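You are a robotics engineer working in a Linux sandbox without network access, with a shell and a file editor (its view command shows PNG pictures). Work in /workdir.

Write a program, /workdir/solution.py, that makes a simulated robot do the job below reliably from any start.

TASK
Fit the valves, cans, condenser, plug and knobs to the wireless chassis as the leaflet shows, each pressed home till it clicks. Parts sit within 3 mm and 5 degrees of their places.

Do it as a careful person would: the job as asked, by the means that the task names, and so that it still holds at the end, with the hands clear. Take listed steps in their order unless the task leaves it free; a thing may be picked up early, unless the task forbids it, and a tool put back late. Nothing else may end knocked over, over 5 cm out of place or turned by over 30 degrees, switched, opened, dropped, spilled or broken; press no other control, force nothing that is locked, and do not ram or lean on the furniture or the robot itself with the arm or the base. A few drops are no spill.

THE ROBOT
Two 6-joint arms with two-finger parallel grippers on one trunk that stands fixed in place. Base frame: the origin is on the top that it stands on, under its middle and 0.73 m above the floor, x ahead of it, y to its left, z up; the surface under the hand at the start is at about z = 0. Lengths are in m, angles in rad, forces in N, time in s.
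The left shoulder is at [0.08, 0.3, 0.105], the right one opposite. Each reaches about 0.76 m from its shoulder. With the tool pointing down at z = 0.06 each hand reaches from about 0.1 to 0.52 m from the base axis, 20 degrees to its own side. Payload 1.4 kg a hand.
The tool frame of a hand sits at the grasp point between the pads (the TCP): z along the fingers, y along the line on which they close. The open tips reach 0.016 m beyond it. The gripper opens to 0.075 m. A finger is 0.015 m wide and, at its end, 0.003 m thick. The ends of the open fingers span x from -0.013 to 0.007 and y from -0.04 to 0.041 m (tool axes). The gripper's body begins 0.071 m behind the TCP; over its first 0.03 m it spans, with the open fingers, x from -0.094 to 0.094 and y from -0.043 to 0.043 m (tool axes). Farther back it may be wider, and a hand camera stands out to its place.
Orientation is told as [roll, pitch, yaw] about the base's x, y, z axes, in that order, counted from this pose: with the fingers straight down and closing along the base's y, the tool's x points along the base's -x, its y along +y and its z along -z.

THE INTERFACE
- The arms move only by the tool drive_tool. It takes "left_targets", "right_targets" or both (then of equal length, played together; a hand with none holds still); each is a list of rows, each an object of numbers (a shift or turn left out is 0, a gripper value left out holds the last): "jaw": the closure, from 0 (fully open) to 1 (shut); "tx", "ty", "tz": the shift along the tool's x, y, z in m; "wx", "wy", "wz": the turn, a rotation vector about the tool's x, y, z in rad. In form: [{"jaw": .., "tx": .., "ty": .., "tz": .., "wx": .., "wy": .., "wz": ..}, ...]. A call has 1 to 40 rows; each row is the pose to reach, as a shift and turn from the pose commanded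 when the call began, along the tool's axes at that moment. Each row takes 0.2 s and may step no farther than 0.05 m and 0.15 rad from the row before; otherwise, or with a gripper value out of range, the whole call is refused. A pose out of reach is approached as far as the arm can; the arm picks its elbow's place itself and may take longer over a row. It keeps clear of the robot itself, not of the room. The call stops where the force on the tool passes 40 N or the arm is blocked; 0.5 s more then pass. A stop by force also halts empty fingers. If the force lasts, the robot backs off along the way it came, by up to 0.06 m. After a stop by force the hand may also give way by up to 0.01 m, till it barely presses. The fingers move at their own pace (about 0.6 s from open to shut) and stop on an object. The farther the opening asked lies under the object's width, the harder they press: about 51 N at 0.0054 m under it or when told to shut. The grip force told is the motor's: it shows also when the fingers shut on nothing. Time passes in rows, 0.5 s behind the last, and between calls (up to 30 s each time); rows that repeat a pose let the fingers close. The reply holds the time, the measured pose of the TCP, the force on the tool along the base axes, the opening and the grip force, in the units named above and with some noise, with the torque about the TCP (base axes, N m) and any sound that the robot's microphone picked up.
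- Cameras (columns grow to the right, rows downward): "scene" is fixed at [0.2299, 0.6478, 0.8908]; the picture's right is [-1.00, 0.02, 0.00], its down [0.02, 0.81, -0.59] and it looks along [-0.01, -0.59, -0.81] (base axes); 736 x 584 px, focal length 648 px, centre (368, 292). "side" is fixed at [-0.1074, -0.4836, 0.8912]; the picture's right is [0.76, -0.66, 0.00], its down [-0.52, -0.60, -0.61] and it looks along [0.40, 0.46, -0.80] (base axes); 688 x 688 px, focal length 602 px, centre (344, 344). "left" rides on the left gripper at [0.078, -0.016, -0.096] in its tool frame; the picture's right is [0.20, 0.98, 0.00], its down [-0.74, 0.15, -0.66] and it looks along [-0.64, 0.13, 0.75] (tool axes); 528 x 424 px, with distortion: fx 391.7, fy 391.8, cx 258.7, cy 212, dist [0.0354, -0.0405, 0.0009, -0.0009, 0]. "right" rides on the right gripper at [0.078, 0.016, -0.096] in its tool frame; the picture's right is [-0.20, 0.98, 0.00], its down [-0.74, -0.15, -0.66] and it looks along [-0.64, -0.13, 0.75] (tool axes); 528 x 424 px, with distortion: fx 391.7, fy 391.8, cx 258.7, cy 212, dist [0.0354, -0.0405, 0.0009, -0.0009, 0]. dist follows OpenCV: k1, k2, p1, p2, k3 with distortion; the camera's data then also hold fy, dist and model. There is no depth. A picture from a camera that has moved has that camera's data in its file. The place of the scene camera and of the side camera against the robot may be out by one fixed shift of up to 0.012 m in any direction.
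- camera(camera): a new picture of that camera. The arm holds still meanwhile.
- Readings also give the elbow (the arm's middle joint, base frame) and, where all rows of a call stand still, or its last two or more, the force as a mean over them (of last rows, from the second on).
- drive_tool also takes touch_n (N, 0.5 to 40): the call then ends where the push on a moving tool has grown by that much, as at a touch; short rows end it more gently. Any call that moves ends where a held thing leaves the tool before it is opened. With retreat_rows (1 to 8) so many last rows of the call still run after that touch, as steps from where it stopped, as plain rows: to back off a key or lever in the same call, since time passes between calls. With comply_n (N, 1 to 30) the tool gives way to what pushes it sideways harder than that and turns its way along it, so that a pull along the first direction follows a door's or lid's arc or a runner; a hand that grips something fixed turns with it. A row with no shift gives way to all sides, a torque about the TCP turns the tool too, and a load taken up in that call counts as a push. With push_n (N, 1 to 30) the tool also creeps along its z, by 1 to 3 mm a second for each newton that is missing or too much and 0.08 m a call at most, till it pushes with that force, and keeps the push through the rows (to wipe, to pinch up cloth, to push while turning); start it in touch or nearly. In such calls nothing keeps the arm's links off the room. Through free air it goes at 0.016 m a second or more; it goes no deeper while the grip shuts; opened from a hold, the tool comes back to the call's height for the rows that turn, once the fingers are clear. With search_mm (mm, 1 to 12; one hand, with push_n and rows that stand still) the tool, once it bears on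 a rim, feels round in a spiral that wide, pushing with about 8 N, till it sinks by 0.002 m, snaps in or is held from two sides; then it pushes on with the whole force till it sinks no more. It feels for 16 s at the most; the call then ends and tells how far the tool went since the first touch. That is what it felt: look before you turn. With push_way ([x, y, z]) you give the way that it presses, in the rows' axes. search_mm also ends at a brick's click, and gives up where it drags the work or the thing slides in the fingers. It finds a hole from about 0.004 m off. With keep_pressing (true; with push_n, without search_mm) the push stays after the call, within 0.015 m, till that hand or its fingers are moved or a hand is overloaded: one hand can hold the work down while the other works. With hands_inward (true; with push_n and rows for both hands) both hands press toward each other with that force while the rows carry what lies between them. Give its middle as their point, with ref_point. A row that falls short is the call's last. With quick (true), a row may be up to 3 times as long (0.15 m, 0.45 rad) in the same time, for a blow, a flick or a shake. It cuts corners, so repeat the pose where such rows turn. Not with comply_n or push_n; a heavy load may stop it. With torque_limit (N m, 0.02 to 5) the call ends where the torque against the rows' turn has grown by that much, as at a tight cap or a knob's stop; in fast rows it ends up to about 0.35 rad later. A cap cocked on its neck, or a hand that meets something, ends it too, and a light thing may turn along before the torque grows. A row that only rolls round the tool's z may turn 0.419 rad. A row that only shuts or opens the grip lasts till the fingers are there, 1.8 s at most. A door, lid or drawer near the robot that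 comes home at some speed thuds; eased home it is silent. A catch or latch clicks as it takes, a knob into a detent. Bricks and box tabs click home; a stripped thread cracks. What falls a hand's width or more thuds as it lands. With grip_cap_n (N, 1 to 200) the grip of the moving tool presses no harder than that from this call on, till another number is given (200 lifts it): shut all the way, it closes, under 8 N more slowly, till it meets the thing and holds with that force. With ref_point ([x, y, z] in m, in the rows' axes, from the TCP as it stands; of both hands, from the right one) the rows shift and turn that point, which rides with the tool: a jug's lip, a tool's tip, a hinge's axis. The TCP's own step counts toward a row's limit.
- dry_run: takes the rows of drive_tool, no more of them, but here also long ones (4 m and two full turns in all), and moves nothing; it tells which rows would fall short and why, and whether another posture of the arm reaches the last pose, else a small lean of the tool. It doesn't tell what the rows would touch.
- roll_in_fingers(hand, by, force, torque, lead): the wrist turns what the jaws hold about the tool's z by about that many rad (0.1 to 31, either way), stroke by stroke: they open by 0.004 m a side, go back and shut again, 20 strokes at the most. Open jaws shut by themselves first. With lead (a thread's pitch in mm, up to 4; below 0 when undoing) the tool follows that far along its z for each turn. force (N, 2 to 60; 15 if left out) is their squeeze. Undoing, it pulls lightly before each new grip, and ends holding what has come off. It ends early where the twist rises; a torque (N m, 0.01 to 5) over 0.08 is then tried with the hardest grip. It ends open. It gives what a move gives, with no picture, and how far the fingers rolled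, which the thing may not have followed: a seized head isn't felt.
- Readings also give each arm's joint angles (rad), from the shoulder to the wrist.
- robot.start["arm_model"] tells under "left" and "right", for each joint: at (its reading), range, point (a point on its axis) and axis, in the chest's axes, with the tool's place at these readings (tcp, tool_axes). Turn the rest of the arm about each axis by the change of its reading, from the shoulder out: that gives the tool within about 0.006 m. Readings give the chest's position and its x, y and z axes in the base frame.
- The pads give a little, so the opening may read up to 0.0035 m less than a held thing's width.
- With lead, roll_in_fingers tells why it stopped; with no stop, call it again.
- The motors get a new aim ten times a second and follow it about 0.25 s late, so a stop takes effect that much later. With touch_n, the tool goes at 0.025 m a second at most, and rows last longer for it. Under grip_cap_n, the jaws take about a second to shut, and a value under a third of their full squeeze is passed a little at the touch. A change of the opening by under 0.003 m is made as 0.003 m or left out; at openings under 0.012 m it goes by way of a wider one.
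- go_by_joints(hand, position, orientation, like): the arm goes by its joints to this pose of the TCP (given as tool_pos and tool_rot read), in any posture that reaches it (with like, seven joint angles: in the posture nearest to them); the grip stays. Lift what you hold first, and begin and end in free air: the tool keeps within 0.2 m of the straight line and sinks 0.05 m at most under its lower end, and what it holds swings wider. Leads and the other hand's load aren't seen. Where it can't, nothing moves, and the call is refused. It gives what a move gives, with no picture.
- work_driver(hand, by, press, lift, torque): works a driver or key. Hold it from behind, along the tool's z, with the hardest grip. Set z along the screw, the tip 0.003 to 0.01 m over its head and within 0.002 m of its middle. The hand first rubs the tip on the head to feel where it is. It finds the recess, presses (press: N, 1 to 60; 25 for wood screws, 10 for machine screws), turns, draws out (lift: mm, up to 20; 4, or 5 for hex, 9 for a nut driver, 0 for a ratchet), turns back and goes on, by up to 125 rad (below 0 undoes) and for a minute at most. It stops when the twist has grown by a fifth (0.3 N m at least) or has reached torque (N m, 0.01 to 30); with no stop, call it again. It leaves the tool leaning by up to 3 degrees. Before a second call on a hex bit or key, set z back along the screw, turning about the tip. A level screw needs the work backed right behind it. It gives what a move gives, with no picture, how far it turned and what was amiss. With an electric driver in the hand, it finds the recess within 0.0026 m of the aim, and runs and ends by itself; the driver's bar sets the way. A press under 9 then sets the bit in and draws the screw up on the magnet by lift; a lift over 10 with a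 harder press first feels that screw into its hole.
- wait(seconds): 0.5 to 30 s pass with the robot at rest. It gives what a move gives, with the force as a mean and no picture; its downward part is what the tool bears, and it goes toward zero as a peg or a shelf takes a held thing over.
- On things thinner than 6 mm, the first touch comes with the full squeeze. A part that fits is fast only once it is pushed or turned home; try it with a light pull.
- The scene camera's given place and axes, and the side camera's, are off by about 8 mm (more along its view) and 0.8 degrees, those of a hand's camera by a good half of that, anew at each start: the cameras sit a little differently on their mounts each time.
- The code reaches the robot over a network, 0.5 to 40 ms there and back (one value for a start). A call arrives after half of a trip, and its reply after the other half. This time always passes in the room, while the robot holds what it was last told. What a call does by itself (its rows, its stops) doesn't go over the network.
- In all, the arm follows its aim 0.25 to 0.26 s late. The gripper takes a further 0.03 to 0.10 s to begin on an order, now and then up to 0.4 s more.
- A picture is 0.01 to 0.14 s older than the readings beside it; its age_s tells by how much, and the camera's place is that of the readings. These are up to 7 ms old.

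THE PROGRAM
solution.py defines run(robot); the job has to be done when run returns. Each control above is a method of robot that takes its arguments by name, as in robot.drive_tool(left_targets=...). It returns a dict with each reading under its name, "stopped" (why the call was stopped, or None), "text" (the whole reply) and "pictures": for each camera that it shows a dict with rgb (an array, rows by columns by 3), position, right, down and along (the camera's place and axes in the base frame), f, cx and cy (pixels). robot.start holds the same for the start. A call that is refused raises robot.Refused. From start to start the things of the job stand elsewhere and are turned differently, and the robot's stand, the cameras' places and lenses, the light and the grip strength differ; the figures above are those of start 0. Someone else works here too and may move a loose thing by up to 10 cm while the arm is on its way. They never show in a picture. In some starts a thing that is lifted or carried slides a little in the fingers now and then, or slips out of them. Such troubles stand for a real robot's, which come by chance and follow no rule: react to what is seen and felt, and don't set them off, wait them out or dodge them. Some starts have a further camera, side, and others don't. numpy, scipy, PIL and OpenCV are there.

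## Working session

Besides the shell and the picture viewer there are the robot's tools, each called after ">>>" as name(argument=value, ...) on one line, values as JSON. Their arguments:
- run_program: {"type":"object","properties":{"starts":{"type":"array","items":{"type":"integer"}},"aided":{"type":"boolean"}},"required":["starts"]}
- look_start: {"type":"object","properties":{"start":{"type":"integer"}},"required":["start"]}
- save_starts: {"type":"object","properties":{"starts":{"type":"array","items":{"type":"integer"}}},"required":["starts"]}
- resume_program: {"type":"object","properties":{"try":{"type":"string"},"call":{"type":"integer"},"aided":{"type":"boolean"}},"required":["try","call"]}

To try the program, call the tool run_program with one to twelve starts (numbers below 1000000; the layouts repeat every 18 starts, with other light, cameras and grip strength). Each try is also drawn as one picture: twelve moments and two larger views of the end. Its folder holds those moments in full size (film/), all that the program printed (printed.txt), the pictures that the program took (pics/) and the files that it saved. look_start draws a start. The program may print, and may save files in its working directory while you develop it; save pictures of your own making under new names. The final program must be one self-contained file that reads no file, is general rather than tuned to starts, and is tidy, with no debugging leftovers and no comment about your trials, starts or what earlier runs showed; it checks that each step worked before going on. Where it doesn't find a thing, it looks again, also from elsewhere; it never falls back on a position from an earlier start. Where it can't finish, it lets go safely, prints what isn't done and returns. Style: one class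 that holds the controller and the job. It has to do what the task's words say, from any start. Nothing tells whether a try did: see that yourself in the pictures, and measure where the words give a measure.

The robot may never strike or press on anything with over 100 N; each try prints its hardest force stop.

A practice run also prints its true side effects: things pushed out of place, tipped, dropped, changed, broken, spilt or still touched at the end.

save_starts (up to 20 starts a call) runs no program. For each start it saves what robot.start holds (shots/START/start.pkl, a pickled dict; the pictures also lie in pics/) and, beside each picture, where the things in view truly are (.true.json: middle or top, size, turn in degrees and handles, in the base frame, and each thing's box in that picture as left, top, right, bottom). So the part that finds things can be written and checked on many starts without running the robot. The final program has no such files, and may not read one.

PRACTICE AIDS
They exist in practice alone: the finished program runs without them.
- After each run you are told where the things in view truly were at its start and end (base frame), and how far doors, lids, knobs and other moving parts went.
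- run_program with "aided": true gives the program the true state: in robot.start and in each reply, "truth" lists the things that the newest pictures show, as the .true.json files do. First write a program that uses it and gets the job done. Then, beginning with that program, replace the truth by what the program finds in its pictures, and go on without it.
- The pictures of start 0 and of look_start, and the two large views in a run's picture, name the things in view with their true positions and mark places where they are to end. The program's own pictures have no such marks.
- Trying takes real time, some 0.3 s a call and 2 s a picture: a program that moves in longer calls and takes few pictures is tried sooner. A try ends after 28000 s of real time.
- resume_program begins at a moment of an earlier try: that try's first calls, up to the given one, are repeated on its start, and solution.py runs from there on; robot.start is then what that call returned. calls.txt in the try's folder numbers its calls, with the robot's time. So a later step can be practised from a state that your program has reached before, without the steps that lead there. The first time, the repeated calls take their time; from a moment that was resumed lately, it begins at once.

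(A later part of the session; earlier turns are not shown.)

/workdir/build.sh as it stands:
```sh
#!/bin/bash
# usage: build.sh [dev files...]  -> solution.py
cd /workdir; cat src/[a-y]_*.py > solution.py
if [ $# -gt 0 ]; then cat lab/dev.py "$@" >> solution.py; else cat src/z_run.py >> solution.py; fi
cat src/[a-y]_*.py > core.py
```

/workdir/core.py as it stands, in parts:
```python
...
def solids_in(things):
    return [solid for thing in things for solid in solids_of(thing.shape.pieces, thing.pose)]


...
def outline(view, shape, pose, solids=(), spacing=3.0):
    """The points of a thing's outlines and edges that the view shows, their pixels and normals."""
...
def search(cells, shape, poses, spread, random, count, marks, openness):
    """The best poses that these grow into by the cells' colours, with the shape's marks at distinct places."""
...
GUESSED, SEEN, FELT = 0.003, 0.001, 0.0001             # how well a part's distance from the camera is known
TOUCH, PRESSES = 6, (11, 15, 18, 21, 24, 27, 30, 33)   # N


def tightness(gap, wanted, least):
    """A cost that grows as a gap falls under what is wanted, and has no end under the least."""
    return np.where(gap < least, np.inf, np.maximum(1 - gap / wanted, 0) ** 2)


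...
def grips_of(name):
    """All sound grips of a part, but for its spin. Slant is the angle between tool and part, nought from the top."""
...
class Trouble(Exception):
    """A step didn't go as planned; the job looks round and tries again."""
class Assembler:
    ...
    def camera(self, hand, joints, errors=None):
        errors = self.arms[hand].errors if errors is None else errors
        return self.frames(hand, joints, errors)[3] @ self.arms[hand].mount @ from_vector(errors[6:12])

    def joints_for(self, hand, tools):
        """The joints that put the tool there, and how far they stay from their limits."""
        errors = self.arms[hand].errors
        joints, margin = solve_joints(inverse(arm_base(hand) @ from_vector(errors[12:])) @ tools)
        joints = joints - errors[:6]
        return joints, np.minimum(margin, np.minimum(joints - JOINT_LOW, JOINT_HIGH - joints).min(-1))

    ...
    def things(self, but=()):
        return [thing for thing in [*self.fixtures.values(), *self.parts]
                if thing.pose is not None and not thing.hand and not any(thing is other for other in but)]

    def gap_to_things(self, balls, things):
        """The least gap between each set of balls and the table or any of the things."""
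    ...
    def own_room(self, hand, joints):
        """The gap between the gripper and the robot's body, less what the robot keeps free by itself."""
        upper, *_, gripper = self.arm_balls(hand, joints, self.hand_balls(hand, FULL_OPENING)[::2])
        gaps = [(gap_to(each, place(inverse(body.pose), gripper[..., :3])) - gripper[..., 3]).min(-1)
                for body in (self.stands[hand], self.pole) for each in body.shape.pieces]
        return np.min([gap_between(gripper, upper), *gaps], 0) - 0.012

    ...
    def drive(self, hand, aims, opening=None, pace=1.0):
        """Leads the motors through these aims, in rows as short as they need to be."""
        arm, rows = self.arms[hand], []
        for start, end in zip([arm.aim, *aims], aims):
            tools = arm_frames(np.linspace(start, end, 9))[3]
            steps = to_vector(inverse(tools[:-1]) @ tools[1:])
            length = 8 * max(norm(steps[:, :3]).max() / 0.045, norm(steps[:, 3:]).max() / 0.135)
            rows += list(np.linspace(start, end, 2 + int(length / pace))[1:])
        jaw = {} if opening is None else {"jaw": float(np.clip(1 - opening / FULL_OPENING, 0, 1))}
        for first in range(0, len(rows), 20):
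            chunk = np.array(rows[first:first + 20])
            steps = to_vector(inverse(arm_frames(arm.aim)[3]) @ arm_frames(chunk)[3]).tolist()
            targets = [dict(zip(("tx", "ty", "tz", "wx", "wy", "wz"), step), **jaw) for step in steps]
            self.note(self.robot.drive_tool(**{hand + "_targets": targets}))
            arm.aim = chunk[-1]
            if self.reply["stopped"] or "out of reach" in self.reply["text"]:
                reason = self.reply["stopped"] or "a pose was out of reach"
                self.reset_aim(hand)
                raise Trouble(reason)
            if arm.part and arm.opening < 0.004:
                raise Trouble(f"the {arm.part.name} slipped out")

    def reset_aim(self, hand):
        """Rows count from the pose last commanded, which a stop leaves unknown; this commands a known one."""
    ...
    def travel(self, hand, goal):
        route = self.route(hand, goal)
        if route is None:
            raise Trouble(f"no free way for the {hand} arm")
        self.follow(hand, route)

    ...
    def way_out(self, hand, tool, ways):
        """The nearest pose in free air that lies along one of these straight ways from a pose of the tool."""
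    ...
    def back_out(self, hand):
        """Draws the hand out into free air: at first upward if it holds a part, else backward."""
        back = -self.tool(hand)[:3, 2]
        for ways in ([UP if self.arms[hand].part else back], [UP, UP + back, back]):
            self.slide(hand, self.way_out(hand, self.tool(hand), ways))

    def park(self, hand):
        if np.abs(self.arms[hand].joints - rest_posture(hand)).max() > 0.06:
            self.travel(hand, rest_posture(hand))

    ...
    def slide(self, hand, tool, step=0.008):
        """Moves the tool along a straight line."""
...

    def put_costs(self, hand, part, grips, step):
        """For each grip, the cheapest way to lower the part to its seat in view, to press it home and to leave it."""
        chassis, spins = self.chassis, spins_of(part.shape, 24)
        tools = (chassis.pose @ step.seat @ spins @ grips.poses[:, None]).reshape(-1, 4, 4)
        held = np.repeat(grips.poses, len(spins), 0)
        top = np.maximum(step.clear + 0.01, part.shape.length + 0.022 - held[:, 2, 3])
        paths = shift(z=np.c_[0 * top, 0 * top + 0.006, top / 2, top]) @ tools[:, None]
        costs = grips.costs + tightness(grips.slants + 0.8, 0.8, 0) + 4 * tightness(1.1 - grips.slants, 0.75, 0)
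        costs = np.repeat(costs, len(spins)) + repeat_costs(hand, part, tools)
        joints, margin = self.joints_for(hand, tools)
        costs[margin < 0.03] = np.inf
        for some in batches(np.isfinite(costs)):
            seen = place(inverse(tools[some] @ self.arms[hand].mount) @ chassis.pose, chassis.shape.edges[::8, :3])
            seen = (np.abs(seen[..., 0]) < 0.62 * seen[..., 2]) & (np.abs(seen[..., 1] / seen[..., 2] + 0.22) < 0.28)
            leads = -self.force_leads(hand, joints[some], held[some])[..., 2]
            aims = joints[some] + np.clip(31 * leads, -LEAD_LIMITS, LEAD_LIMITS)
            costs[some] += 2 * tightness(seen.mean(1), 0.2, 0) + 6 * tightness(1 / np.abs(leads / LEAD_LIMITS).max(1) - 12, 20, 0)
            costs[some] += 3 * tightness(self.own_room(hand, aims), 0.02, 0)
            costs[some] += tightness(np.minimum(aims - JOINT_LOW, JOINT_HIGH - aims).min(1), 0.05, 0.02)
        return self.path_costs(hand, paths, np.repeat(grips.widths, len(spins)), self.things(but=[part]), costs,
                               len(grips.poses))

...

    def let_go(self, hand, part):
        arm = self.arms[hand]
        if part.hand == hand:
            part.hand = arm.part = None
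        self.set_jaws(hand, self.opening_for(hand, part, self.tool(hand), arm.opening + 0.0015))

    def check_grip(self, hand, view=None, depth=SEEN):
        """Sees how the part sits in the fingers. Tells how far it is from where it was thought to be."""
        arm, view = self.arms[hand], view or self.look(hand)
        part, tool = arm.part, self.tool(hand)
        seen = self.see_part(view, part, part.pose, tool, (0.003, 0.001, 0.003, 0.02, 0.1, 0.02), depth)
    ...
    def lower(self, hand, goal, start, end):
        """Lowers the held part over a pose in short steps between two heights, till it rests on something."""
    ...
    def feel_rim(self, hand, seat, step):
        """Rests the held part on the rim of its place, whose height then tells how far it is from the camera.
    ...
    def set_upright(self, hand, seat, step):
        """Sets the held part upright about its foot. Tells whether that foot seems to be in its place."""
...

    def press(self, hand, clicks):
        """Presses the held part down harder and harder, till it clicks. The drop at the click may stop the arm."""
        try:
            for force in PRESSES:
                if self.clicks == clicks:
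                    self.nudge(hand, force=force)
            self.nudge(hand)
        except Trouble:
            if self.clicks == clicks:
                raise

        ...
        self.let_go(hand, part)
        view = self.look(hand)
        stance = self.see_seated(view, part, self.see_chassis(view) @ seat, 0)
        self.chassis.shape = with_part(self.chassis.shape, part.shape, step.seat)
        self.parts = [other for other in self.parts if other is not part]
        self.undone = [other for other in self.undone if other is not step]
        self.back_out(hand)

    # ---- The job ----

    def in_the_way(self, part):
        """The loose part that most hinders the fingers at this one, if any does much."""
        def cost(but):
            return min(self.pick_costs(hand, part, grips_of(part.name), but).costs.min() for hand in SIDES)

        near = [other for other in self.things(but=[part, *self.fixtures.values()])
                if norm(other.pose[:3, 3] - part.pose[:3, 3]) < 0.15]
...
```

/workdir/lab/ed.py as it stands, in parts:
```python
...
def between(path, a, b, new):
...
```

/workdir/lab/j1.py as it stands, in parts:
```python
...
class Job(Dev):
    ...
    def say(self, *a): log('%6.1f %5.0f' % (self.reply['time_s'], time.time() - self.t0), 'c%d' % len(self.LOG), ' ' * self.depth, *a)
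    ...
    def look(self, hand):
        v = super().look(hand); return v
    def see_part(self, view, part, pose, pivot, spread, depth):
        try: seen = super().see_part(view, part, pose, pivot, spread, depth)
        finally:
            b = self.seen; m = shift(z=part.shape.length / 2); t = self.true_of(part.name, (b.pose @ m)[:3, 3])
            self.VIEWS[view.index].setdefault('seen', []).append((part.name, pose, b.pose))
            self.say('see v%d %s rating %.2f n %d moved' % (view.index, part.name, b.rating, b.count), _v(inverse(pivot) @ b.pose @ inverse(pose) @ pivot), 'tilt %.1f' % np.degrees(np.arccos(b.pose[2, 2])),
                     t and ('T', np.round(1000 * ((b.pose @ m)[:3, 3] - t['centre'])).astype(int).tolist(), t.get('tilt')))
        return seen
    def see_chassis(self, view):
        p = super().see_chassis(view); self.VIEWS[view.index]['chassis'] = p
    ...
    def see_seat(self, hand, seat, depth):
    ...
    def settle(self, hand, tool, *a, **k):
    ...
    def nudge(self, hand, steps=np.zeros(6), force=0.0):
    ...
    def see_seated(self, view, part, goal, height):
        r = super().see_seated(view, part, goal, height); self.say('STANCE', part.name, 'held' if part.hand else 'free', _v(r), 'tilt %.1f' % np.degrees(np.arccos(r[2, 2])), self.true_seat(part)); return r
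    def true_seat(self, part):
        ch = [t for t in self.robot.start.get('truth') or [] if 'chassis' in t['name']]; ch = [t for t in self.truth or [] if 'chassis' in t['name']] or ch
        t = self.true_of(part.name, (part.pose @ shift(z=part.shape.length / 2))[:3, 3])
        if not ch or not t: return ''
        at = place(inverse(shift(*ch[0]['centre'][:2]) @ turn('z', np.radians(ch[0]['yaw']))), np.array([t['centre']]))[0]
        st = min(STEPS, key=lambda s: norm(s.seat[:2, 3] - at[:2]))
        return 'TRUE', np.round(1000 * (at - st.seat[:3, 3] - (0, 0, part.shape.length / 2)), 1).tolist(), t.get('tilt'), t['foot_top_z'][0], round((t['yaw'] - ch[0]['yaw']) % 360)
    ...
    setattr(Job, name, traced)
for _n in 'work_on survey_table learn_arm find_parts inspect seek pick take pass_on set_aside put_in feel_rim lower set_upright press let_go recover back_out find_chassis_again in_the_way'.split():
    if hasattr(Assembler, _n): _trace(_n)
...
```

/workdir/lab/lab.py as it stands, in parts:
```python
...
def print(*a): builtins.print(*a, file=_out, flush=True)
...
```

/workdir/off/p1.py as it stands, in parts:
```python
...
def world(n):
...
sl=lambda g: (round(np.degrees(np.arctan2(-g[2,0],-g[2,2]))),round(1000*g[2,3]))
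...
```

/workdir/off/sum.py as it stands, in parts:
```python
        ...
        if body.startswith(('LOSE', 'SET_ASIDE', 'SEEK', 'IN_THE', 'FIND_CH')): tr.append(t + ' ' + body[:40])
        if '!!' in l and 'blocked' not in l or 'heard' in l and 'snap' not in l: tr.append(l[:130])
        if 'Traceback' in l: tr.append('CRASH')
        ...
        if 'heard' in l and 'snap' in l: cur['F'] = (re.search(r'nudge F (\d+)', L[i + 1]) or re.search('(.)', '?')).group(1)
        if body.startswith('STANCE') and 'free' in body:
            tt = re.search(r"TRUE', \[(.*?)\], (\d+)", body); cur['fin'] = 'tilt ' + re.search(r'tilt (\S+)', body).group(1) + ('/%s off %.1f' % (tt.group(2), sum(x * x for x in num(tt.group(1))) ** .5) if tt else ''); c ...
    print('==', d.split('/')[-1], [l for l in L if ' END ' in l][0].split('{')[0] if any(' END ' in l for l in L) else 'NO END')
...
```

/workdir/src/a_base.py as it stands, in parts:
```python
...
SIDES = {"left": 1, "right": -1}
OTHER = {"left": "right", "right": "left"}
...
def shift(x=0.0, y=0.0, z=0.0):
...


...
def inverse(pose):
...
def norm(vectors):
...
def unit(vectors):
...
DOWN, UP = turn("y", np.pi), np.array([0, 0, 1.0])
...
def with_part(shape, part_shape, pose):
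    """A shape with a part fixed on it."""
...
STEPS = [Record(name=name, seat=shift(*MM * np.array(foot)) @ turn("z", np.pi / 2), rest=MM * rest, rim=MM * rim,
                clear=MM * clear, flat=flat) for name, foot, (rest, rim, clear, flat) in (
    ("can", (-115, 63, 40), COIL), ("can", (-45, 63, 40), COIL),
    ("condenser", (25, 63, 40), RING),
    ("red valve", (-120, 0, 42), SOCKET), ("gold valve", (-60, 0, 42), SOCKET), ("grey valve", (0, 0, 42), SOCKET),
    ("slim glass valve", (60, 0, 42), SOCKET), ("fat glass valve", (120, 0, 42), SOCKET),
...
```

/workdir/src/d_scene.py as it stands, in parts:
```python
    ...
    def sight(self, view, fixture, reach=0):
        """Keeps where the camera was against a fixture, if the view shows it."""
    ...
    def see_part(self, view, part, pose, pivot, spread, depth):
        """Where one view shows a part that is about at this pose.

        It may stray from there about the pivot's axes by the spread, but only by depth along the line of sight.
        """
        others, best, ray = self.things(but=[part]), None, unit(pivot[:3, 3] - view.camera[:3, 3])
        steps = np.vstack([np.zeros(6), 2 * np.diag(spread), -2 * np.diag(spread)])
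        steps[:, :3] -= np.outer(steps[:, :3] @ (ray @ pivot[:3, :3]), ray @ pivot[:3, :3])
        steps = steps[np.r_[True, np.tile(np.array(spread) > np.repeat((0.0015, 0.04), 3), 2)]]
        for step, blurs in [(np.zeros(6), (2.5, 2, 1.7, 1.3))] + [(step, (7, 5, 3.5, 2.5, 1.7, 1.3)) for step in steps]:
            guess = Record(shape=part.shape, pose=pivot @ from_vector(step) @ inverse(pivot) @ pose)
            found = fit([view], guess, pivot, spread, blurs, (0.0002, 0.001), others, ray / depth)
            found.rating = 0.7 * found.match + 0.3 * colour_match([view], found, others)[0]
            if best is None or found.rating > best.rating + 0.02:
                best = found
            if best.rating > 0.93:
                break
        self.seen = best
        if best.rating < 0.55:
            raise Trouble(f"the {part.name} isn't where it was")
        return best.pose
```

```bash
cd /workdir; cat > /tmp/e.py <<'E'
import sys; sys.path.insert(0,'/workdir/lab'); from ed import *
sub('c_','''                self.reset_aim(hand)
                raise Trouble(reason)''','''                for each in (hand, OTHER[hand]):
                    self.reset_aim(each)
                raise Trouble(reason)''')
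sub('e_','''            costs[some] += 3 * tightness(self.own_room(hand, aims), 0.02, 0)
''','''            costs[some] += 3 * tightness(self.own_room(hand, aims), 0.02, 0)
            costs[some] += 3.5 * tightness(self.sight_gaps(hand, tools[some], part, step) + 0.015, 0.03, -1).clip(0, 1)
''')
sub('e_','''    def put_costs(self''','''    def sight_gaps(self, hand, tools, part, step):
        """How far the things that stand on the chassis keep from the camera's line of sight to a seat."""
        eyes, foot = (tools @ self.arms[hand].mount)[:, None, :3, 3], (self.chassis.pose @ step.seat)[:3, 3] + step.rim * UP
        shares = np.broadcast_to(np.linspace(0.15, 0.7, 6)[:, None], (len(tools), 6, 1))
        cone = np.concatenate([eyes + shares * (foot - eyes), shares * part.shape.bounds.half[1]], -1)
        return self.gap_to_things(cone, [self.chassis])

    def put_costs(self''')
sub('d_','''        others, best, ray = self.things(but=[part]), None, unit(pivot[:3, 3] - view.camera[:3, 3])
''','''        others, best, ray = self.things(but=[part]), None, unit(pivot[:3, 3] - view.camera[:3, 3])
        if len(outline(view, part.shape, pose, solids_in(others))[0]) < 0.45 * len(outline(view, part.shape, pose)[0]):
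            return pose
''')
sub('d_','''but only by depth along the line of sight.
''','''but only by depth along the line of sight.
        A part that is mostly hidden is taken to be there.
''')
between('f_','    def press(self','    # ---- The job','''    def force_till_heard(self, hand, forces):
        """Presses the held part down, or pulls it, harder and harder till it clicks or pops. That jerk may stop the arm."""
        clicks = self.clicks
        try:
            for force in forces:
                if self.clicks == clicks:
                    self.nudge(hand, force=force)
            self.nudge(hand)
        except Trouble:
            if self.clicks == clicks:
                raise

    def line_up(self, hand, seat, step):
        """Brings the held part over its seat. Tells how well its distance from the camera is then known."""
        arm = self.arms[hand]
        for height in sorted({step.clear + 0.008, step.rim + 0.008}, reverse=True):
            goal, _ = self.see_seat(hand, seat, SEEN)
            above = max((inverse(goal) @ arm.part.pose)[2, 3], height)
            self.settle(hand, shift(z=above) @ goal @ arm.grip, 0.0015, 3)
            self.slide(hand, shift(z=height) @ goal @ arm.grip)
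            self.settle(hand, shift(z=height) @ goal @ arm.grip, 0.001, 3)
        return FELT if step.flat and self.feel_rim(hand, seat, step) else SEEN

    def press_home(self, hand, seat, step, goal):
        """Lowers the held part toward that pose and, if it enters its place, presses it till it clicks."""
        part, clicks = self.arms[hand].part, self.clicks
        self.lower(hand, goal, step.rim + 0.003, -0.002)
        self.nudge(hand, force=TOUCH)
        if self.clicks == clicks and self.set_upright(hand, seat, step):
            self.force_till_heard(hand, PRESSES)
        if self.clicks > clicks:
            view = self.look(hand)
            stance = self.see_seated(view, part, self.see_chassis(view) @ seat, 0)
            if norm(stance[:2, 2]) > CROOKED:
                self.force_till_heard(hand, PULLS)

    def put_in(self, part, step, tool):
        """Lines the held part up with its seat and presses it home. One that misses or sits crooked is put in anew."""
        hand, arm, clicks = part.hand, self.arms[part.hand], self.clicks
        seat = inverse(self.chassis.pose) @ tool @ inverse(arm.grip)
        part.tried.append((hand, tool))
        self.park(OTHER[hand])
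        self.travel(hand, self.joints_for(hand, self.way_out(hand, shift(z=step.clear + 0.015) @ tool, [UP]))[0])
        depth = self.line_up(hand, seat, step)
        for offset in (0, 0, 0, 0.0017, -0.0017, 0):
            goal, view = self.see_seat(hand, seat, depth)
            away = unit((goal[:3, 3] - view.camera[:3, 3]) * (1, 1, 0))
            try:
                self.press_home(hand, seat, step, shift(*offset * away) @ goal)
            except Trouble:
                if self.clicks <= clicks:
                    raise
            if self.clicks > clicks:
                self.leave(hand, part, step)
                return
            self.nudge(hand)
            self.slide(hand, shift(z=step.rim + 0.006) @ goal @ arm.grip, 0.004)
        raise Trouble(f"the {part.name} didn't click")

    def leave(self, hand, part, step):
        """Lets go of a part that is home, and counts it to the chassis from now on."""
        try:
            self.let_go(hand, part)
        finally:
            self.chassis.shape = with_part(self.chassis.shape, part.shape, step.seat)
            self.parts = [other for other in self.parts if other is not part]
            self.undone = [other for other in self.undone if other is not step]
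        self.back_out(hand)

''')
sub('b_x','''TOUCH, PRESSES = 6, (11, 15, 18, 21, 24, 27, 30, 33)   # N
''','''TOUCH, PRESSES = 6, (11, 15, 18, 21, 24, 27, 30, 33)   # N
PULLS = (-8, -12, -15, -18, -21, -24)
CROOKED = np.radians(4.2)
''')
sub('lab/j1.py','set_upright press let_go','set_upright force_till_heard let_go')
sub('lab/j1.py','''        try: seen = super().see_part(view, part, pose, pivot, spread, depth)
        finally:
''','''        self.seen = Record(pose=pose, rating=-1, count=0)
        try: seen = super().see_part(view, part, pose, pivot, spread, depth)
        finally:
''')
sub('lab/j1.py','''    def true_seat(self''','''    def let_go(self, hand, part):
        super().let_go(hand, part)
        if self.leaving:
            self.look(hand); self.say('FINAL', part.name, self.true_seat(part))
    leaving = False
    def leave(self, *a):
        self.leaving = True
        try: super().leave(*a)
        finally: self.leaving = False
    def true_seat(self''')
sub('lab/j1.py',' force_till_heard let_go',' force_till_heard')
E
python3 /tmp/e.py; ./build.sh lab/j1.py; cat off/p1.py
```

```text
from data import *
import time
def world(n):
    W=pickle.load(open(f'/workdir/tmp/world{n}.pkl','rb')); S=Assembler(Fake(n))
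    for h,a in S.arms.items(): a.errors=W['e'][h]; a.joints=rest_posture(h); a.aim=a.joints
    for k,p in W['f'].items(): S.fixtures[k].pose=p
    P=list(W['p'])
    for part in S.parts:
        k=[i for i,(nm,_) in enumerate(P) if nm==part.name][0]; part.pose=P.pop(k)[1]
        h=S.height_over_ground(part); part.pose=shift(z=-h*(h<0.003))@part.pose
    S.clutter=W['c']; return S
sl=lambda g: (round(np.degrees(np.arctan2(-g[2,0],-g[2,2]))),round(1000*g[2,3]))
if __name__=='__main__':
  for n in map(int,sys.argv[1:]):
    S=world(n); print('start',n)
    for part,step in zip(list(S.parts),STEPS):
        t0=time.time()
        P=S.plan(part,step)
        tilt=round(np.degrees(np.arccos(part.pose[2,2])))
        kind='put' if P.put is not None else 'pass' if P.passing else 'ASIDE'
        g=inverse(part.pose)@P.tool
        pick=min(S.pick_costs(h,part,grips_of(part.name)).costs.min() for h in SIDES)
        print('  %-17s'%part.name,part.pose[:3,3].round(2),tilt,P.hand[0],kind,'cost %.1f minpick %.1f'%(P.cost,pick),sl(g),P.passing and sl(P.passing.second),round(time.time()-t0,1),'<<<<' if P.cost>6 else '',flush=True)
        S.chassis.shape=with_part(S.chassis.shape,part.shape,step.seat); S.parts=[p for p in S.parts if p is not part]
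```

```bash
cd /workdir; cat > /tmp/e.py <<'E'
import sys; sys.path.insert(0,'/workdir/lab'); from ed import *
sub('f_','if self.clicks == clicks and self.set_upright(hand, seat, step):','if self.set_upright(hand, seat, step) and self.clicks == clicks:')
sub('off/sum.py','''        if body.startswith('STANCE') and 'free' in body:
            tt = re.search(r"TRUE', \\[(.*?)\\], (\\d+)", body); cur['fin'] = 'tilt ' + re.search(r'tilt (\\S+)', body).group(1) +''','''        if body.startswith('STANCE'): est = re.search(r'tilt (\\S+)', body).group(1)
        if body.startswith('STANCE') and 'free' in body or body.startswith('FINAL'):
            tt = re.search(r"TRUE', \\[(.*?)\\], (\\d+)", body); cur['fin'] = 'tilt ' + est +''')
sub('off/sum.py',"if '!!' in l and 'blocked' not in l or","if '!!' in l and 'blocked' not in l and 'limit at 40' not in l and 'left the tool' not in l or")
sub('off/p1.py',"round(time.time()-t0,1),","P.put is not None and 'sight %.0f'%(1000*S.sight_gaps(P.hand,P.put[None],part,step)[0]),round(time.time()-t0,1),")
E
python3 /tmp/e.py; ./build.sh lab/j1.py; ls tmp/world*; cd off; export OMP_NUM_THREADS=1; (python3 p1.py 0 1 2 3 4 5 6 7 8 > /tmp/pa.txt &  python3 p1.py 9 10 11 12 13 14 15 16 17 > /tmp/pb.txt; wait); cat /tmp/pa.txt /tmp/pb.txt | awk '/^start/{s=$2;next} {for(i=1;i<=NF;i++) if($i=="cost") c=$(i+1); if(c>3.6) print s,$0}'; cat /tmp/pa.txt /tmp/pb.txt | grep -o "sight [-0-9]*" | sort -k2 -n | uniq -c | head
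```

```text
tmp/world0.pkl
tmp/world1.pkl
tmp/world10.pkl
tmp/world11.pkl
tmp/world12.pkl
tmp/world13.pkl
tmp/world14.pkl
tmp/world15.pkl
tmp/world16.pkl
tmp/world17.pkl
tmp/world2.pkl
tmp/world3.pkl
tmp/world4.pkl
tmp/world5.pkl
tmp/world6.pkl
tmp/world7.pkl
tmp/world8.pkl
tmp/world9.pkl
Still running in the background as job /tmp/bash_jobs.1000/cdd9b97c5f78 (pid 7341).
```

```bash
cd /workdir; wc -l /tmp/pa.txt /tmp/pb.txt; cat /tmp/pa.txt /tmp/pb.txt | awk '/^start/{s=$2;next} {for(i=1;i<=NF;i++) if($i=="cost") c=$(i+1); if(c>3.6) print s,$0}'; cat /tmp/pa.txt /tmp/pb.txt | grep -o "sight [-0-9]*" | sort -k2 -n | uniq -c | head
```

```text
  107 /tmp/pa.txt
  110 /tmp/pb.txt
  217 total
0   red valve         [0.12 0.32 0.02] 90 l pass cost 4.0 minpick 0.9 (70, 11) (30, 62) False 8.5 
0   plug              [ 0.35 -0.28  0.02] 94 r pass cost 4.2 minpick 1.3 (-100, 15) (20, 31) False 4.2 
1   plug              [ 0.46 -0.37  0.02] 108 r pass cost 5.9 minpick 3.5 (-130, 7) (10, 34) False 3.6 
2   can               [ 0.35 -0.17  0.02] 89 r pass cost 5.2 minpick 1.7 (-105, 26) (-10, 42) False 7.9 
2   plug              [ 0.27 -0.34  0.02] 93 r pass cost 4.3 minpick 1.3 (-90, 14) (20, 31) False 4.7 
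4   plug              [ 0.23 -0.22  0.02] 94 l pass cost 5.3 minpick 1.2 (130, 7) (20, 31) False 3.8 
5   red valve         [0.34 0.39 0.01] 85 l pass cost 4.6 minpick 2.3 (-80, 19) (30, 57) False 7.4 
5   plug              [ 0.25 -0.37  0.02] 91 r pass cost 5.6 minpick 2.8 (-90, 14) (10, 34) False 3.0 
6   red valve         [0.26 0.35 0.03] 102 l pass cost 4.1 minpick 0.0 (-110, 14) (40, 52) False 10.0 
6   plug              [ 0.28 -0.35  0.02] 88 r pass cost 6.6 minpick 2.2 (100, 12) (20, 34) False 3.5 <<<<
7   plug              [ 0.37 -0.36  0.02] 99 r pass cost 4.4 minpick 1.8 (-100, 12) (10, 34) False 2.9 
9   plug              [ 0.23 -0.38  0.02] 111 r pass cost 8.9 minpick 3.6 (-120, 15) (30, 30) False 3.2 <<<<
10   red valve         [0.25 0.28 0.02] 90 l ASIDE cost 22.8 minpick 16.8 (90, 7) None False 5.7 <<<<
10   gold valve        [0.32 0.43 0.03] 100 l pass cost 4.0 minpick 0.0 (100, 6) (30, 62) False 7.8 
10   plug              [ 0.31 -0.25  0.02] 93 r pass cost 5.0 minpick 0.8 (-110, 25) (20, 34) False 3.1 
11   plug              [ 0.31 -0.19  0.02] 91 r pass cost 4.3 minpick 1.4 (-90, 14) (10, 34) False 3.0 
12   condenser         [ 0.52 -0.26  0.02] 91 r pass cost 5.5 minpick 3.9 (-90, 7) (20, 42) False 8.8 
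12   plug              [ 0.36 -0.22  0.01] 90 r pass cost 19.6 minpick 13.7 (-80, 19) (30, 36) False 2.7 <<<<
13   red valve         [0.35 0.38 0.03] 90 l pass cost 5.2 minpick 0.0 (-90, 12) (40, 47) False 8.4 
13   plug              [ 0.38 -0.19  0.02] 89 r pass cost 5.4 minpick 2.1 (-90, 17) (20, 34) False 4.0 
14   plug              [ 0.32 -0.37  0.02] 92 r pass cost 9.4 minpick 4.4 (-90, 29) (20, 34) False 4.1 <<<<
15   plug              [ 0.24 -0.26  0.02] 88 r ASIDE cost 8.2 minpick 2.2 (-100, 27) None False 3.4 <<<<
16   plug              [ 0.38 -0.34  0.02] 91 r pass cost 7.5 minpick 1.6 (100, 9) (30, 33) False 3.3 <<<<
      1 sight 6
      2 sight 9
      7 sight 10
      2 sight 11
      3 sight 12
      4 sight 13
      1 sight 14
      2 sight 15
      1 sight 16
      2 sight 17
```

```bash
cd /workdir/off; cat > p3.py <<'E'
from p1 import *
for n in range(18):
    S=world(n); part=S.parts[8]; step=STEPS[8]
    for p,s in zip(S.parts[:8],STEPS): S.chassis.shape=with_part(S.chassis.shape,p.shape,s.seat)
    S.parts=S.parts[8:]; G=grips_of('plug'); line='%2d yaw %4.0f at %s'%(n,np.degrees(np.arctan2(S.chassis.pose[1,0],S.chassis.pose[0,0])),(S.chassis.pose@step.seat)[:2,3].round(2))
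    for h in SIDES:
        P=S.put_costs(h,part,G,step); k=P.costs.argmin()
        line+=' | %s %.1f %s w%.0f sight %.0f n<4: %d'%(h[0],P.costs[k],sl(G.poses[k]),1000*G.widths[k],1000*S.sight_gaps(h,P.tools[k][None],part,step)[0],(P.costs<4).sum())
    print(line,flush=True)
E
OMP_NUM_THREADS=1 python3 p3.py
```

```text
 0 yaw  -91 at [ 0.26 -0.11] | l 0.2 (20, 30) w28 sight 25 n<4: 117 | r 0.1 (10, 30) w14 sight 23 n<4: 145
 1 yaw  -89 at [ 0.2  -0.09] | l 0.1 (10, 30) w14 sight 23 n<4: 86 | r 0.1 (10, 30) w14 sight 23 n<4: 147
 2 yaw  -91 at [ 0.26 -0.11] | l 0.2 (20, 30) w28 sight 25 n<4: 121 | r 0.1 (10, 30) w14 sight 23 n<4: 145
 3 yaw  154 at [0.23 0.12] | l 0.1 (10, 30) w14 sight 23 n<4: 148 | r 3.3 (10, 31) w28 sight -12 n<4: 7
 4 yaw   11 at [ 0.43 -0.03] | l 2.0 (30, 33) w14 sight 18 n<4: 14 | r 0.2 (20, 30) w28 sight 25 n<4: 120
 5 yaw -168 at [0.19 0.01] | l 0.1 (10, 30) w14 sight 23 n<4: 108 | r 0.3 (0, 31) w14 sight 26 n<4: 55
 6 yaw  -92 at [ 0.29 -0.11] | l 0.3 (20, 30) w28 sight 26 n<4: 83 | r 0.1 (10, 30) w14 sight 23 n<4: 138
 7 yaw -166 at [0.18 0.02] | l 0.1 (10, 30) w14 sight 23 n<4: 107 | r 0.4 (0, 31) w14 sight 26 n<4: 54
 8 yaw  -90 at [ 0.26 -0.06] | l 0.1 (10, 30) w14 sight 22 n<4: 121 | r 0.1 (10, 30) w14 sight 23 n<4: 135
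 9 yaw  -91 at [ 0.26 -0.17] | l 2.0 (40, 28) w28 sight 15 n<4: 31 | r 0.1 (10, 30) w14 sight 23 n<4: 140
10 yaw  -94 at [ 0.21 -0.01] | l 0.1 (10, 30) w14 sight 23 n<4: 85 | r 0.1 (10, 30) w14 sight 23 n<4: 89
11 yaw -173 at [0.13 0.07] | l 0.1 (10, 30) w14 sight 23 n<4: 79 | r 1.6 (0, 30) w28 sight -2 n<4: 48
12 yaw -158 at [ 0.13 -0.03] | l 2.1 (30, 36) w14 sight 19 n<4: 18 | r 1.1 (-10, 30) w28 sight 9 n<4: 38
13 yaw -142 at [0.17 0.03] | l 0.2 (20, 30) w28 sight 25 n<4: 100 | r 0.5 (0, 33) w14 sight 27 n<4: 54
14 yaw  175 at [0.21 0.12] | l 0.1 (10, 30) w14 sight 23 n<4: 133 | r 0.2 (20, 31) w14 sight 20 n<4: 95
15 yaw  -91 at [ 0.26 -0.17] | l 2.4 (30, 33) w14 sight 18 n<4: 29 | r 0.1 (10, 30) w14 sight 23 n<4: 140
16 yaw   16 at [ 0.42 -0.03] | l 2.1 (30, 33) w14 sight 18 n<4: 23 | r 0.2 (20, 30) w28 sight 25 n<4: 120
17 yaw    0 at [ 0.42 -0.03] | l 1.0 (20, 30) w14 sight 21 n<4: 22 | r 0.1 (10, 30) w14 sight 23 n<4: 100
```

>>> run_program(starts=[1,2,3,10,12,15], aided=true)

```text
start 1: the program ran to its end; ended at 1515 s after 943 calls; force stops 0; side effects: none; picture: runs/025_start1/film.png
truly, at the start (base frame, m): wireless chassis middle [0.26, 0.02, 0.04], turned -91.0 degrees; red valve middle [0.362, 0.31, 0.025], turned 89.0 degrees; gold valve middle [0.415, 0.228, 0.053], turned -90.0 degrees; grey valve middle [0.415, 0.312, 0.044], turned -90.0 degrees; slim glass valve middle [0.265, 0.228, 0.054], turned -90.0 degrees; fat glass valve middle [0.315, 0.375, 0.02], turned 91.0 degrees; screening can middle [0.415, -0.213, 0.036], turned -90.0 degrees; screening can middle [0.493, -0.335, 0.019], turned -67.0 degrees; blue condenser middle [0.39, -0.342, 0.025], turned 31.0 degrees; brown knob middle [0.263, -0.351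, 0.02], turned 10.0 degrees; cream knob middle [0.332, -0.171, 0.017], turned 128.0 degrees; brown knob middle [0.337, -0.278, 0.02], turned -117.0 degrees; black voltage plug middle [0.458, -0.367, 0.014], turned 139.0 degrees; valve board middle [0.34, 0.27, 0.01], turned -90.0 degrees; knob board middle [0.34, -0.275, 0.011], turned -90.0 degrees; checked cloth middle [0.329, 0.478, 0.022], its own corners [[0.297, 0.389, 0.001], [0.413, 0.452, 0.001], [0.427, 0.479, 0.001], [0.192, 0.529, 0.001]], 28% lying open
truly, at the end (base frame, m): wireless chassis middle [0.26, 0.02, 0.04], turned -91.0 degrees; red valve middle [0.261, 0.14, 0.081], turned -165.0 degrees; gold valve middle [0.261, 0.08, 0.085], turned -46.0 degrees; grey valve middle [0.26, 0.02, 0.076], turned -13.0 degrees; slim glass valve middle [0.259, -0.041, 0.086], turned -24.0 degrees; fat glass valve middle [0.258, -0.1, 0.082], turned -125.0 degrees; screening can middle [0.324, 0.134, 0.066], turned -150.0 degrees; screening can middle [0.323, 0.064, 0.066], turned -136.0 degrees; brown knob middle [0.196, -0.019, 0.056], turned 50.0 degrees; cream knob middle [0.196, 0.056, 0.056], turned -2.0 degrees; brown knob middle [0.197, 0.131, 0.056], turned -117.0 degrees; black voltage plug middle [0.195, -0.094, 0.056], turned 89.0 degrees; checked cloth middle [0.329, 0.478, 0.022], its own corners [[0.297, 0.389, 0.001], [0.413, 0.452, 0.001], [0.427, 0.48, 0.001], [0.192, 0.529, 0.001]], 28% lying open; yellow shirt middle [0.317, -0.479, 0.024], its own corners (two of the hem, then the upper outer ends) [[0.221, -0.466, 0.005], [0.403, -0.391, 0.003], [0.36, -0.454, 0.008], [0.323, -0.534, 0.003]], the middle of its top edge [0.293, -0.413, 0.001], 20% lying open; valve board middle [0.34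, 0.27, 0.01], turned -90.0 degrees; knob board middle [0.34, -0.275, 0.011], turned -90.0 degrees
All parts are fitted.

start 2: the program ran to its end; ended at 2014 s after 1213 calls; force stops 0; side effects: none; picture: runs/025_start2/film.png
truly, at the start (base frame, m): wireless chassis middle [0.33, 0.005, 0.04], turned -90.0 degrees; red valve middle [0.288, 0.332, 0.025], turned -77.0 degrees; gold valve middle [0.433, 0.232, 0.053], turned -84.0 degrees; grey valve middle [0.424, 0.315, 0.044], turned -84.0 degrees; slim glass valve middle [0.374, 0.19, 0.024], turned 60.0 degrees; fat glass valve middle [0.353, 0.337, 0.03], turned 175.0 degrees; screening can middle [0.388, -0.164, 0.019], turned 91.0 degrees; screening can middle [0.415, -0.275, 0.036], turned -90.0 degrees; blue condenser middle [0.404, -0.327, 0.025], turned 146.0 degrees; brown knob middle [0.22, -0.238, 0.016], turned 47.0 degrees; cream knob middle [0.355, -0.249, 0.02], turned -173.0 degrees; brown knob middle [0.32, -0.306, 0.02], turned -123.0 degrees; black voltage plug middle [0.275, -0.352, 0.017], turned -37.0 degrees; valve board middle [0.354, 0.265, 0.01], turned -84.0 degrees; knob board middle [0.34, -0.275, 0.011], turned -90.0 degrees; checked cloth middle [0.329, 0.477, 0.022], its own corners [[0.297, 0.388, 0.001], [0.413, 0.452, 0.001], [0.427, 0.48, 0.001], [0.192, 0.529, 0.001]], 28% lying open
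truly, at the end (base frame, m): wireless chassis middle [0.33, 0.005, 0.04], turned -90.0 degrees; red valve middle [0.33, 0.125, 0.081], turned 111.0 degrees; gold valve middle [0.33, 0.065, 0.085], turned 170.0 degrees; grey valve middle [0.33, 0.005, 0.076], turned 5.0 degrees; slim glass valve middle [0.331, -0.055, 0.086], turned 161.0 degrees; fat glass valve middle [0.33, -0.115, 0.082], turned 59.0 degrees; screening can middle [0.393, 0.12, 0.066], turned -167.0 degrees; screening can middle [0.393, 0.05, 0.066], turned -120.0 degrees; blue condenser middle [0.393, -0.02, 0.07], turned -139.0 degrees; brown knob middle [0.266, -0.035, 0.056], turned 167.0 degrees; cream knob middle [0.266, 0.04, 0.056], turned -66.0 degrees; brown knob middle [0.266, 0.115, 0.056], turned -169.0 degrees; black voltage plug middle [0.266, -0.11, 0.056], turned -90.0 degrees; yellow shirt middle [0.317, -0.479, 0.024], its own corners (two of the hem, then the upper outer ends) [[0.221, -0.466, 0.005], [0.403, -0.391, 0.003], [0.36, -0.454, 0.008], [0.323, -0.534, 0.003]], the middle of its top edge [0.293, -0.413, 0.001], 20% lying open; checked cloth middle [0.329, 0.477, 0.022], its own corners [[0.297, 0.388, 0.001], [0.413, 0.452, 0.001], [0.427, 0.48, 0.001], [0.192, 0.529, 0.001]], 28% lying open; knob board middle [0.34, -0.275, 0.011], turned -90.0 degrees
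Trouble: the grip on the plug is wrong.
Trouble: the grip on the plug is wrong.
Trouble: the grip on the plug is wrong.
Trouble: the grip on the plug is wrong.
Trouble: the grip on the plug is wrong.
Trouble: the grip on the plug is wrong.
Trouble: the grip on the plug is wrong.
Trouble: the grip on the plug is wrong.
Trouble: the grip on the plug is wrong.
Trouble: the grip on the plug is wrong.
All parts are fitted.

start 3: the program ran to its end; ended at 1852 s after 1057 calls; force stops 0; side effects: none; picture: runs/025_start3/film.png
truly, at the start (base frame, m): wireless chassis middle [0.31, 0.01, 0.04], turned 153.0 degrees; red valve middle [0.204, 0.354, 0.015], turned 120.0 degrees; gold valve middle [0.415, 0.228, 0.053], turned -90.0 degrees; grey valve middle [0.415, 0.312, 0.044], turned -90.0 degrees; slim glass valve middle [0.308, 0.193, 0.025], turned 101.0 degrees; fat glass valve middle [0.34, 0.27, 0.05], turned -90.0 degrees; screening can middle [0.426, -0.183, 0.029], turned -38.0 degrees; screening can middle [0.392, -0.295, 0.029], turned -34.0 degrees; blue condenser middle [0.475, -0.33, 0.02], turned 1.0 degrees; brown knob middle [0.265, -0.225, 0.02], turned -90.0 degrees; cream knob middle [0.33, -0.186, 0.02], turned 26.0 degrees; brown knob middle [0.253, -0.29, 0.02], turned 88.0 degrees; black voltage plug middle [0.272, -0.173, 0.01], turned 180.0 degrees; valve board middle [0.34, 0.27, 0.01], turned -90.0 degrees; knob board middle [0.34, -0.275, 0.011], turned -90.0 degrees; checked cloth middle [0.329, 0.477, 0.022], its own corners [[0.297, 0.388, 0.001], [0.413, 0.452, 0.001], [0.427, 0.48, 0.001], [0.192, 0.529, 0.001]], 28% lying open
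truly, at the end (base frame, m): wireless chassis middle [0.31, 0.01, 0.04], turned 153.0 degrees; red valve middle [0.417, -0.044, 0.081], turned 33.0 degrees; gold valve middle [0.364, -0.017, 0.085], turned -122.0 degrees; grey valve middle [0.31, 0.01, 0.076], turned -88.0 degrees; slim glass valve middle [0.301, 0.138, 0.014], turned 65.0 degrees; fat glass valve middle [0.202, 0.064, 0.082], turned -145.0 degrees; screening can middle [0.384, -0.098, 0.066], turned -179.0 degrees; screening can middle [0.322, -0.067, 0.066], turned -95.0 degrees; blue condenser middle [0.259, -0.035, 0.07], turned 143.0 degrees; brown knob middle [0.437, 0.018, 0.056], turned -144.0 degrees; cream knob middle [0.37, 0.051, 0.056], turned -15.0 degrees; brown knob middle [0.303, 0.085, 0.056], turned 63.0 degrees; black voltage plug middle [0.236, 0.119, 0.056], turned 153.0 degrees; valve board middle [0.34, 0.27, 0.01], turned -90.0 degrees; checked cloth middle [0.329, 0.477, 0.022], its own corners [[0.297, 0.388, 0.001], [0.413, 0.452, 0.001], [0.427, 0.48, 0.001], [0.192, 0.529, 0.001]], 28% lying open; yellow shirt middle [0.317, -0.479, 0.024], its own corners (two of the hem, then the upper outer ends) [[0.221, -0.466, 0.005], [0.403, -0.391, 0.003], [0.36, -0.454, 0.008], [0.323, -0.534, 0.003]], the middle of its top edge [0.293, -0.413, 0.001], 20% lying open
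Trouble: there is no way to grip the slim glass valve.
Trouble: there is no way to grip the slim glass valve.
Trouble: there is no way to grip the slim glass valve.
Trouble: there is no way to grip the slim glass valve.
Trouble: there is no way to grip the slim glass valve.
Trouble: there is no way to grip the slim glass valve.
Trouble: there is no way to grip the slim glass valve.
Trouble: there is no way to grip the slim glass valve.
Trouble: there is no way to grip the slim glass valve.
Trouble: there is no way to grip the slim glass valve.
Trouble: there is no way to grip the slim glass valve.
Trouble: there is no way to grip the slim glass valve.
Trouble: there is no way to grip the slim glass valve.
Trouble: there is no way to grip the slim glass valve.
Trouble: there is no way to grip the slim glass valve.
Trouble: there is no way to grip the slim glass valve.
gave up

start 10: the program ran to its end; ended at 1693 s after 1002 calls; force stops 1, the hardest at 40 N; side effects: none; picture: runs/025_start10/film.png
truly, at the start (base frame, m): wireless chassis middle [0.274, 0.106, 0.04], turned -93.0 degrees; red valve middle [0.273, 0.275, 0.016], turned -90.0 degrees; gold valve middle [0.32, 0.468, 0.021], turned 69.0 degrees; grey valve middle [0.415, 0.412, 0.044], turned -90.0 degrees; slim glass valve middle [0.218, 0.385, 0.021], turned 98.0 degrees; fat glass valve middle [0.357, 0.339, 0.03], turned 103.0 degrees; screening can middle [0.321, -0.098, 0.029], turned 126.0 degrees; screening can middle [0.444, -0.181, 0.029], turned 141.0 degrees; blue condenser middle [0.378, -0.236, 0.025], turned 174.0 degrees; brown knob middle [0.24, -0.093, 0.02], turned 162.0 degrees; cream knob middle [0.391, -0.106, 0.02], turned 139.0 degrees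; brown knob middle [0.285, -0.222, 0.02], turned 139.0 degrees; black voltage plug middle [0.297, -0.265, 0.017], turned -5.0 degrees; valve board middle [0.34, 0.37, 0.01], turned -90.0 degrees; yellow shirt middle [0.317, -0.379, 0.024], its own corners (two of the hem, then the upper outer ends) [[0.221, -0.366, 0.005], [0.403, -0.291, 0.003], [0.36, -0.354, 0.008], [0.323, -0.434, 0.003]], the middle of its top edge [0.293, -0.313, 0.001], 20% lying open; knob board middle [0.34, -0.175, 0.011], turned -90.0 degrees
truly, at the end (base frame, m): wireless chassis middle [0.274, 0.106, 0.04], turned -93.0 degrees; red valve middle [0.282, 0.226, 0.081], turned -168.0 degrees; gold valve middle [0.278, 0.167, 0.085], turned 160.0 degrees; grey valve middle [0.274, 0.106, 0.076], turned -171.0 degrees; slim glass valve middle [0.27, 0.046, 0.086], turned -74.0 degrees; fat glass valve middle [0.267, -0.014, 0.082], turned -175.0 degrees; screening can middle [0.34, 0.147, 0.066], turned 39.0 degrees; screening can middle [0.344, 0.217, 0.066], turned -170.0 degrees; blue condenser middle [0.335, 0.077, 0.07], turned -75.0 degrees; brown knob middle [0.217, 0.22, 0.056], turned -52.0 degrees; cream knob middle [0.212, 0.145, 0.056], turned -134.0 degrees; brown knob middle [0.208, 0.07, 0.056], turned -120.0 degrees; black voltage plug middle [0.203, -0.005, 0.056], turned 86.0 degrees; yellow shirt middle [0.317, -0.379, 0.024], its own corners (two of the hem, then the upper outer ends) [[0.221, -0.366, 0.005], [0.403, -0.291, 0.003], [0.36, -0.354, 0.008], [0.323, -0.434, 0.003]], the middle of its top edge [0.293, -0.313, 0.001], 20% lying open; valve board middle [0.34, 0.37, 0.01], turned -90.0 degrees; checked cloth middle [0.33, 0.578, 0.022], its own corners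 [[0.299, 0.488, 0.001], [0.413, 0.552, 0.001], [0.427, 0.579, 0.001], [0.192, 0.629, 0.001]], 28% lying open
All parts are fitted.

start 12: the program ran to its end; ended at 1560 s after 965 calls; force stops 1, the hardest at 40 N; side effects: none; picture: runs/025_start12/film.png
truly, at the start (base frame, m): wireless chassis middle [0.271, -0.046, 0.04], turned -158.0 degrees; red valve middle [0.457, 0.343, 0.016], turned 48.0 degrees; gold valve middle [0.415, 0.178, 0.053], turned -90.0 degrees; grey valve middle [0.176, 0.148, 0.015], turned 16.0 degrees; slim glass valve middle [0.338, 0.306, 0.023], turned 45.0 degrees; fat glass valve middle [0.355, 0.157, 0.03], turned -34.0 degrees; screening can middle [0.415, -0.263, 0.036], turned -90.0 degrees; screening can middle [0.415, -0.325, 0.036], turned -90.0 degrees; blue condenser middle [0.512, -0.239, 0.015], turned -115.0 degrees; brown knob middle [0.237, -0.388, 0.02], turned 88.0 degrees; cream knob middle [0.34, -0.305, 0.02], turned -90.0 degrees; brown knob middle [0.288, -0.328, 0.02], turned 118.0 degrees; black voltage plug middle [0.364, -0.22, 0.013], turned -89.0 degrees; knob board middle [0.34, -0.325, 0.011], turned -90.0 degrees; valve board middle [0.34, 0.22, 0.01], turned -90.0 degrees; checked cloth middle [0.329, 0.427, 0.022], its own corners [[0.297, 0.338, 0.001], [0.413, 0.402, 0.001], [0.427, 0.43, 0.001], [0.192, 0.479, 0.001]], 28% lying open
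truly, at the end (base frame, m): wireless chassis middle [0.271, -0.046, 0.04], turned -158.0 degrees; red valve middle [0.382, 0.0, 0.081], turned -151.0 degrees; gold valve middle [0.327, -0.024, 0.085], turned 128.0 degrees; grey valve middle [0.271, -0.046, 0.076], turned -66.0 degrees; slim glass valve middle [0.217, -0.068, 0.086], turned 126.0 degrees; fat glass valve middle [0.16, -0.091, 0.082], turned 164.0 degrees; screening can middle [0.337, -0.087, 0.066], turned -68.0 degrees; screening can middle [0.401, -0.061, 0.066], turned 97.0 degrees; blue condenser middle [0.272, -0.114, 0.07], turned -15.0 degrees; brown knob middle [0.21, -0.002, 0.056], turned 80.0 degrees; cream knob middle [0.279, 0.026, 0.056], turned 12.0 degrees; brown knob middle [0.348, 0.055, 0.056], turned 110.0 degrees; black voltage plug middle [0.14, -0.03, 0.056], turned 22.0 degrees; checked cloth middle [0.329, 0.427, 0.022], its own corners [[0.297, 0.338, 0.001], [0.413, 0.402, 0.001], [0.427, 0.43, 0.001], [0.192, 0.479, 0.001]], 28% lying open; yellow shirt middle [0.317, -0.529, 0.024], its own corners (two of the hem, then the upper outer ends) [[0.221, -0.516, 0.005], [0.403, -0.441, 0.003], [0.36, -0.504, 0.008], [0.323, -0.584, 0.003]], the middle of its top edge [0.293, -0.463, 0.001], 20% lying open; knob board middle [0.34, -0.325, 0.011], turned -90.0 degrees
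All parts are fitted.

start 15: the program ran to its end; ended at 1656 s after 1013 calls; force stops 2, the hardest at 40 N; side effects: none; picture: runs/025_start15/film.png
truly, at the start (base frame, m): wireless chassis middle [0.33, -0.045, 0.04], turned -90.0 degrees; red valve middle [0.321, 0.298, 0.026], turned -172.0 degrees; gold valve middle [0.357, 0.155, 0.027], turned -112.0 degrees; grey valve middle [0.415, 0.262, 0.044], turned -90.0 degrees; slim glass valve middle [0.187, 0.179, 0.015], turned -172.0 degrees; fat glass valve middle [0.487, 0.154, 0.02], turned 0.0 degrees; screening can middle [0.415, -0.263, 0.036], turned -90.0 degrees; screening can middle [0.437, -0.324, 0.029], turned -52.0 degrees; blue condenser middle [0.512, -0.361, 0.015], turned -136.0 degrees; brown knob middle [0.292, -0.408, 0.02], turned -11.0 degrees; cream knob middle [0.349, -0.241, 0.02], turned -16.0 degrees; brown knob middle [0.265, -0.355, 0.02], turned -90.0 degrees; black voltage plug middle [0.238, -0.263, 0.017], turned -57.0 degrees; knob board middle [0.34, -0.325, 0.011], turned -90.0 degrees; valve board middle [0.34, 0.22, 0.01], turned -90.0 degrees; checked cloth middle [0.329, 0.427, 0.022], its own corners [[0.297, 0.338, 0.001], [0.413, 0.402, 0.001], [0.427, 0.43, 0.001], [0.192, 0.479, 0.001]], 28% lying open
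truly, at the end (base frame, m): wireless chassis middle [0.33, -0.045, 0.04], turned -90.0 degrees; red valve middle [0.33, 0.075, 0.081], turned 60.0 degrees; grey valve middle [0.33, -0.045, 0.076], turned -90.0 degrees; slim glass valve middle [0.33, -0.105, 0.086], turned 28.0 degrees; fat glass valve middle [0.33, -0.166, 0.082], turned 41.0 degrees; screening can middle [0.393, 0.07, 0.066], turned -101.0 degrees; screening can middle [0.393, 0.0, 0.066], turned -56.0 degrees; blue condenser middle [0.393, -0.07, 0.07], turned 115.0 degrees; brown knob middle [0.266, 0.065, 0.056], turned 34.0 degrees; cream knob middle [0.266, -0.01, 0.056], turned 162.0 degrees; brown knob middle [0.266, -0.085, 0.056], turned 29.0 degrees; black voltage plug middle [0.266, -0.16, 0.056], turned 90.0 degrees; checked cloth middle [0.329, 0.427, 0.022], its own corners [[0.297, 0.338, 0.001], [0.413, 0.402, 0.001], [0.427, 0.43, 0.001], [0.192, 0.479, 0.001]], 28% lying open; yellow shirt middle [0.317, -0.529, 0.024], its own corners (two of the hem, then the upper outer ends) [[0.221, -0.516, 0.005], [0.403, -0.441, 0.003], [0.36, -0.504, 0.008], [0.323, -0.584, 0.003]], the middle of its top edge [0.293, -0.463, 0.001], 20% lying open; knob board middle [0.34, -0.325, 0.011], turned -90.0 degrees; valve board middle [0.34, 0.22, 0.01], turned -90.0 degrees
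All parts are fitted.
```

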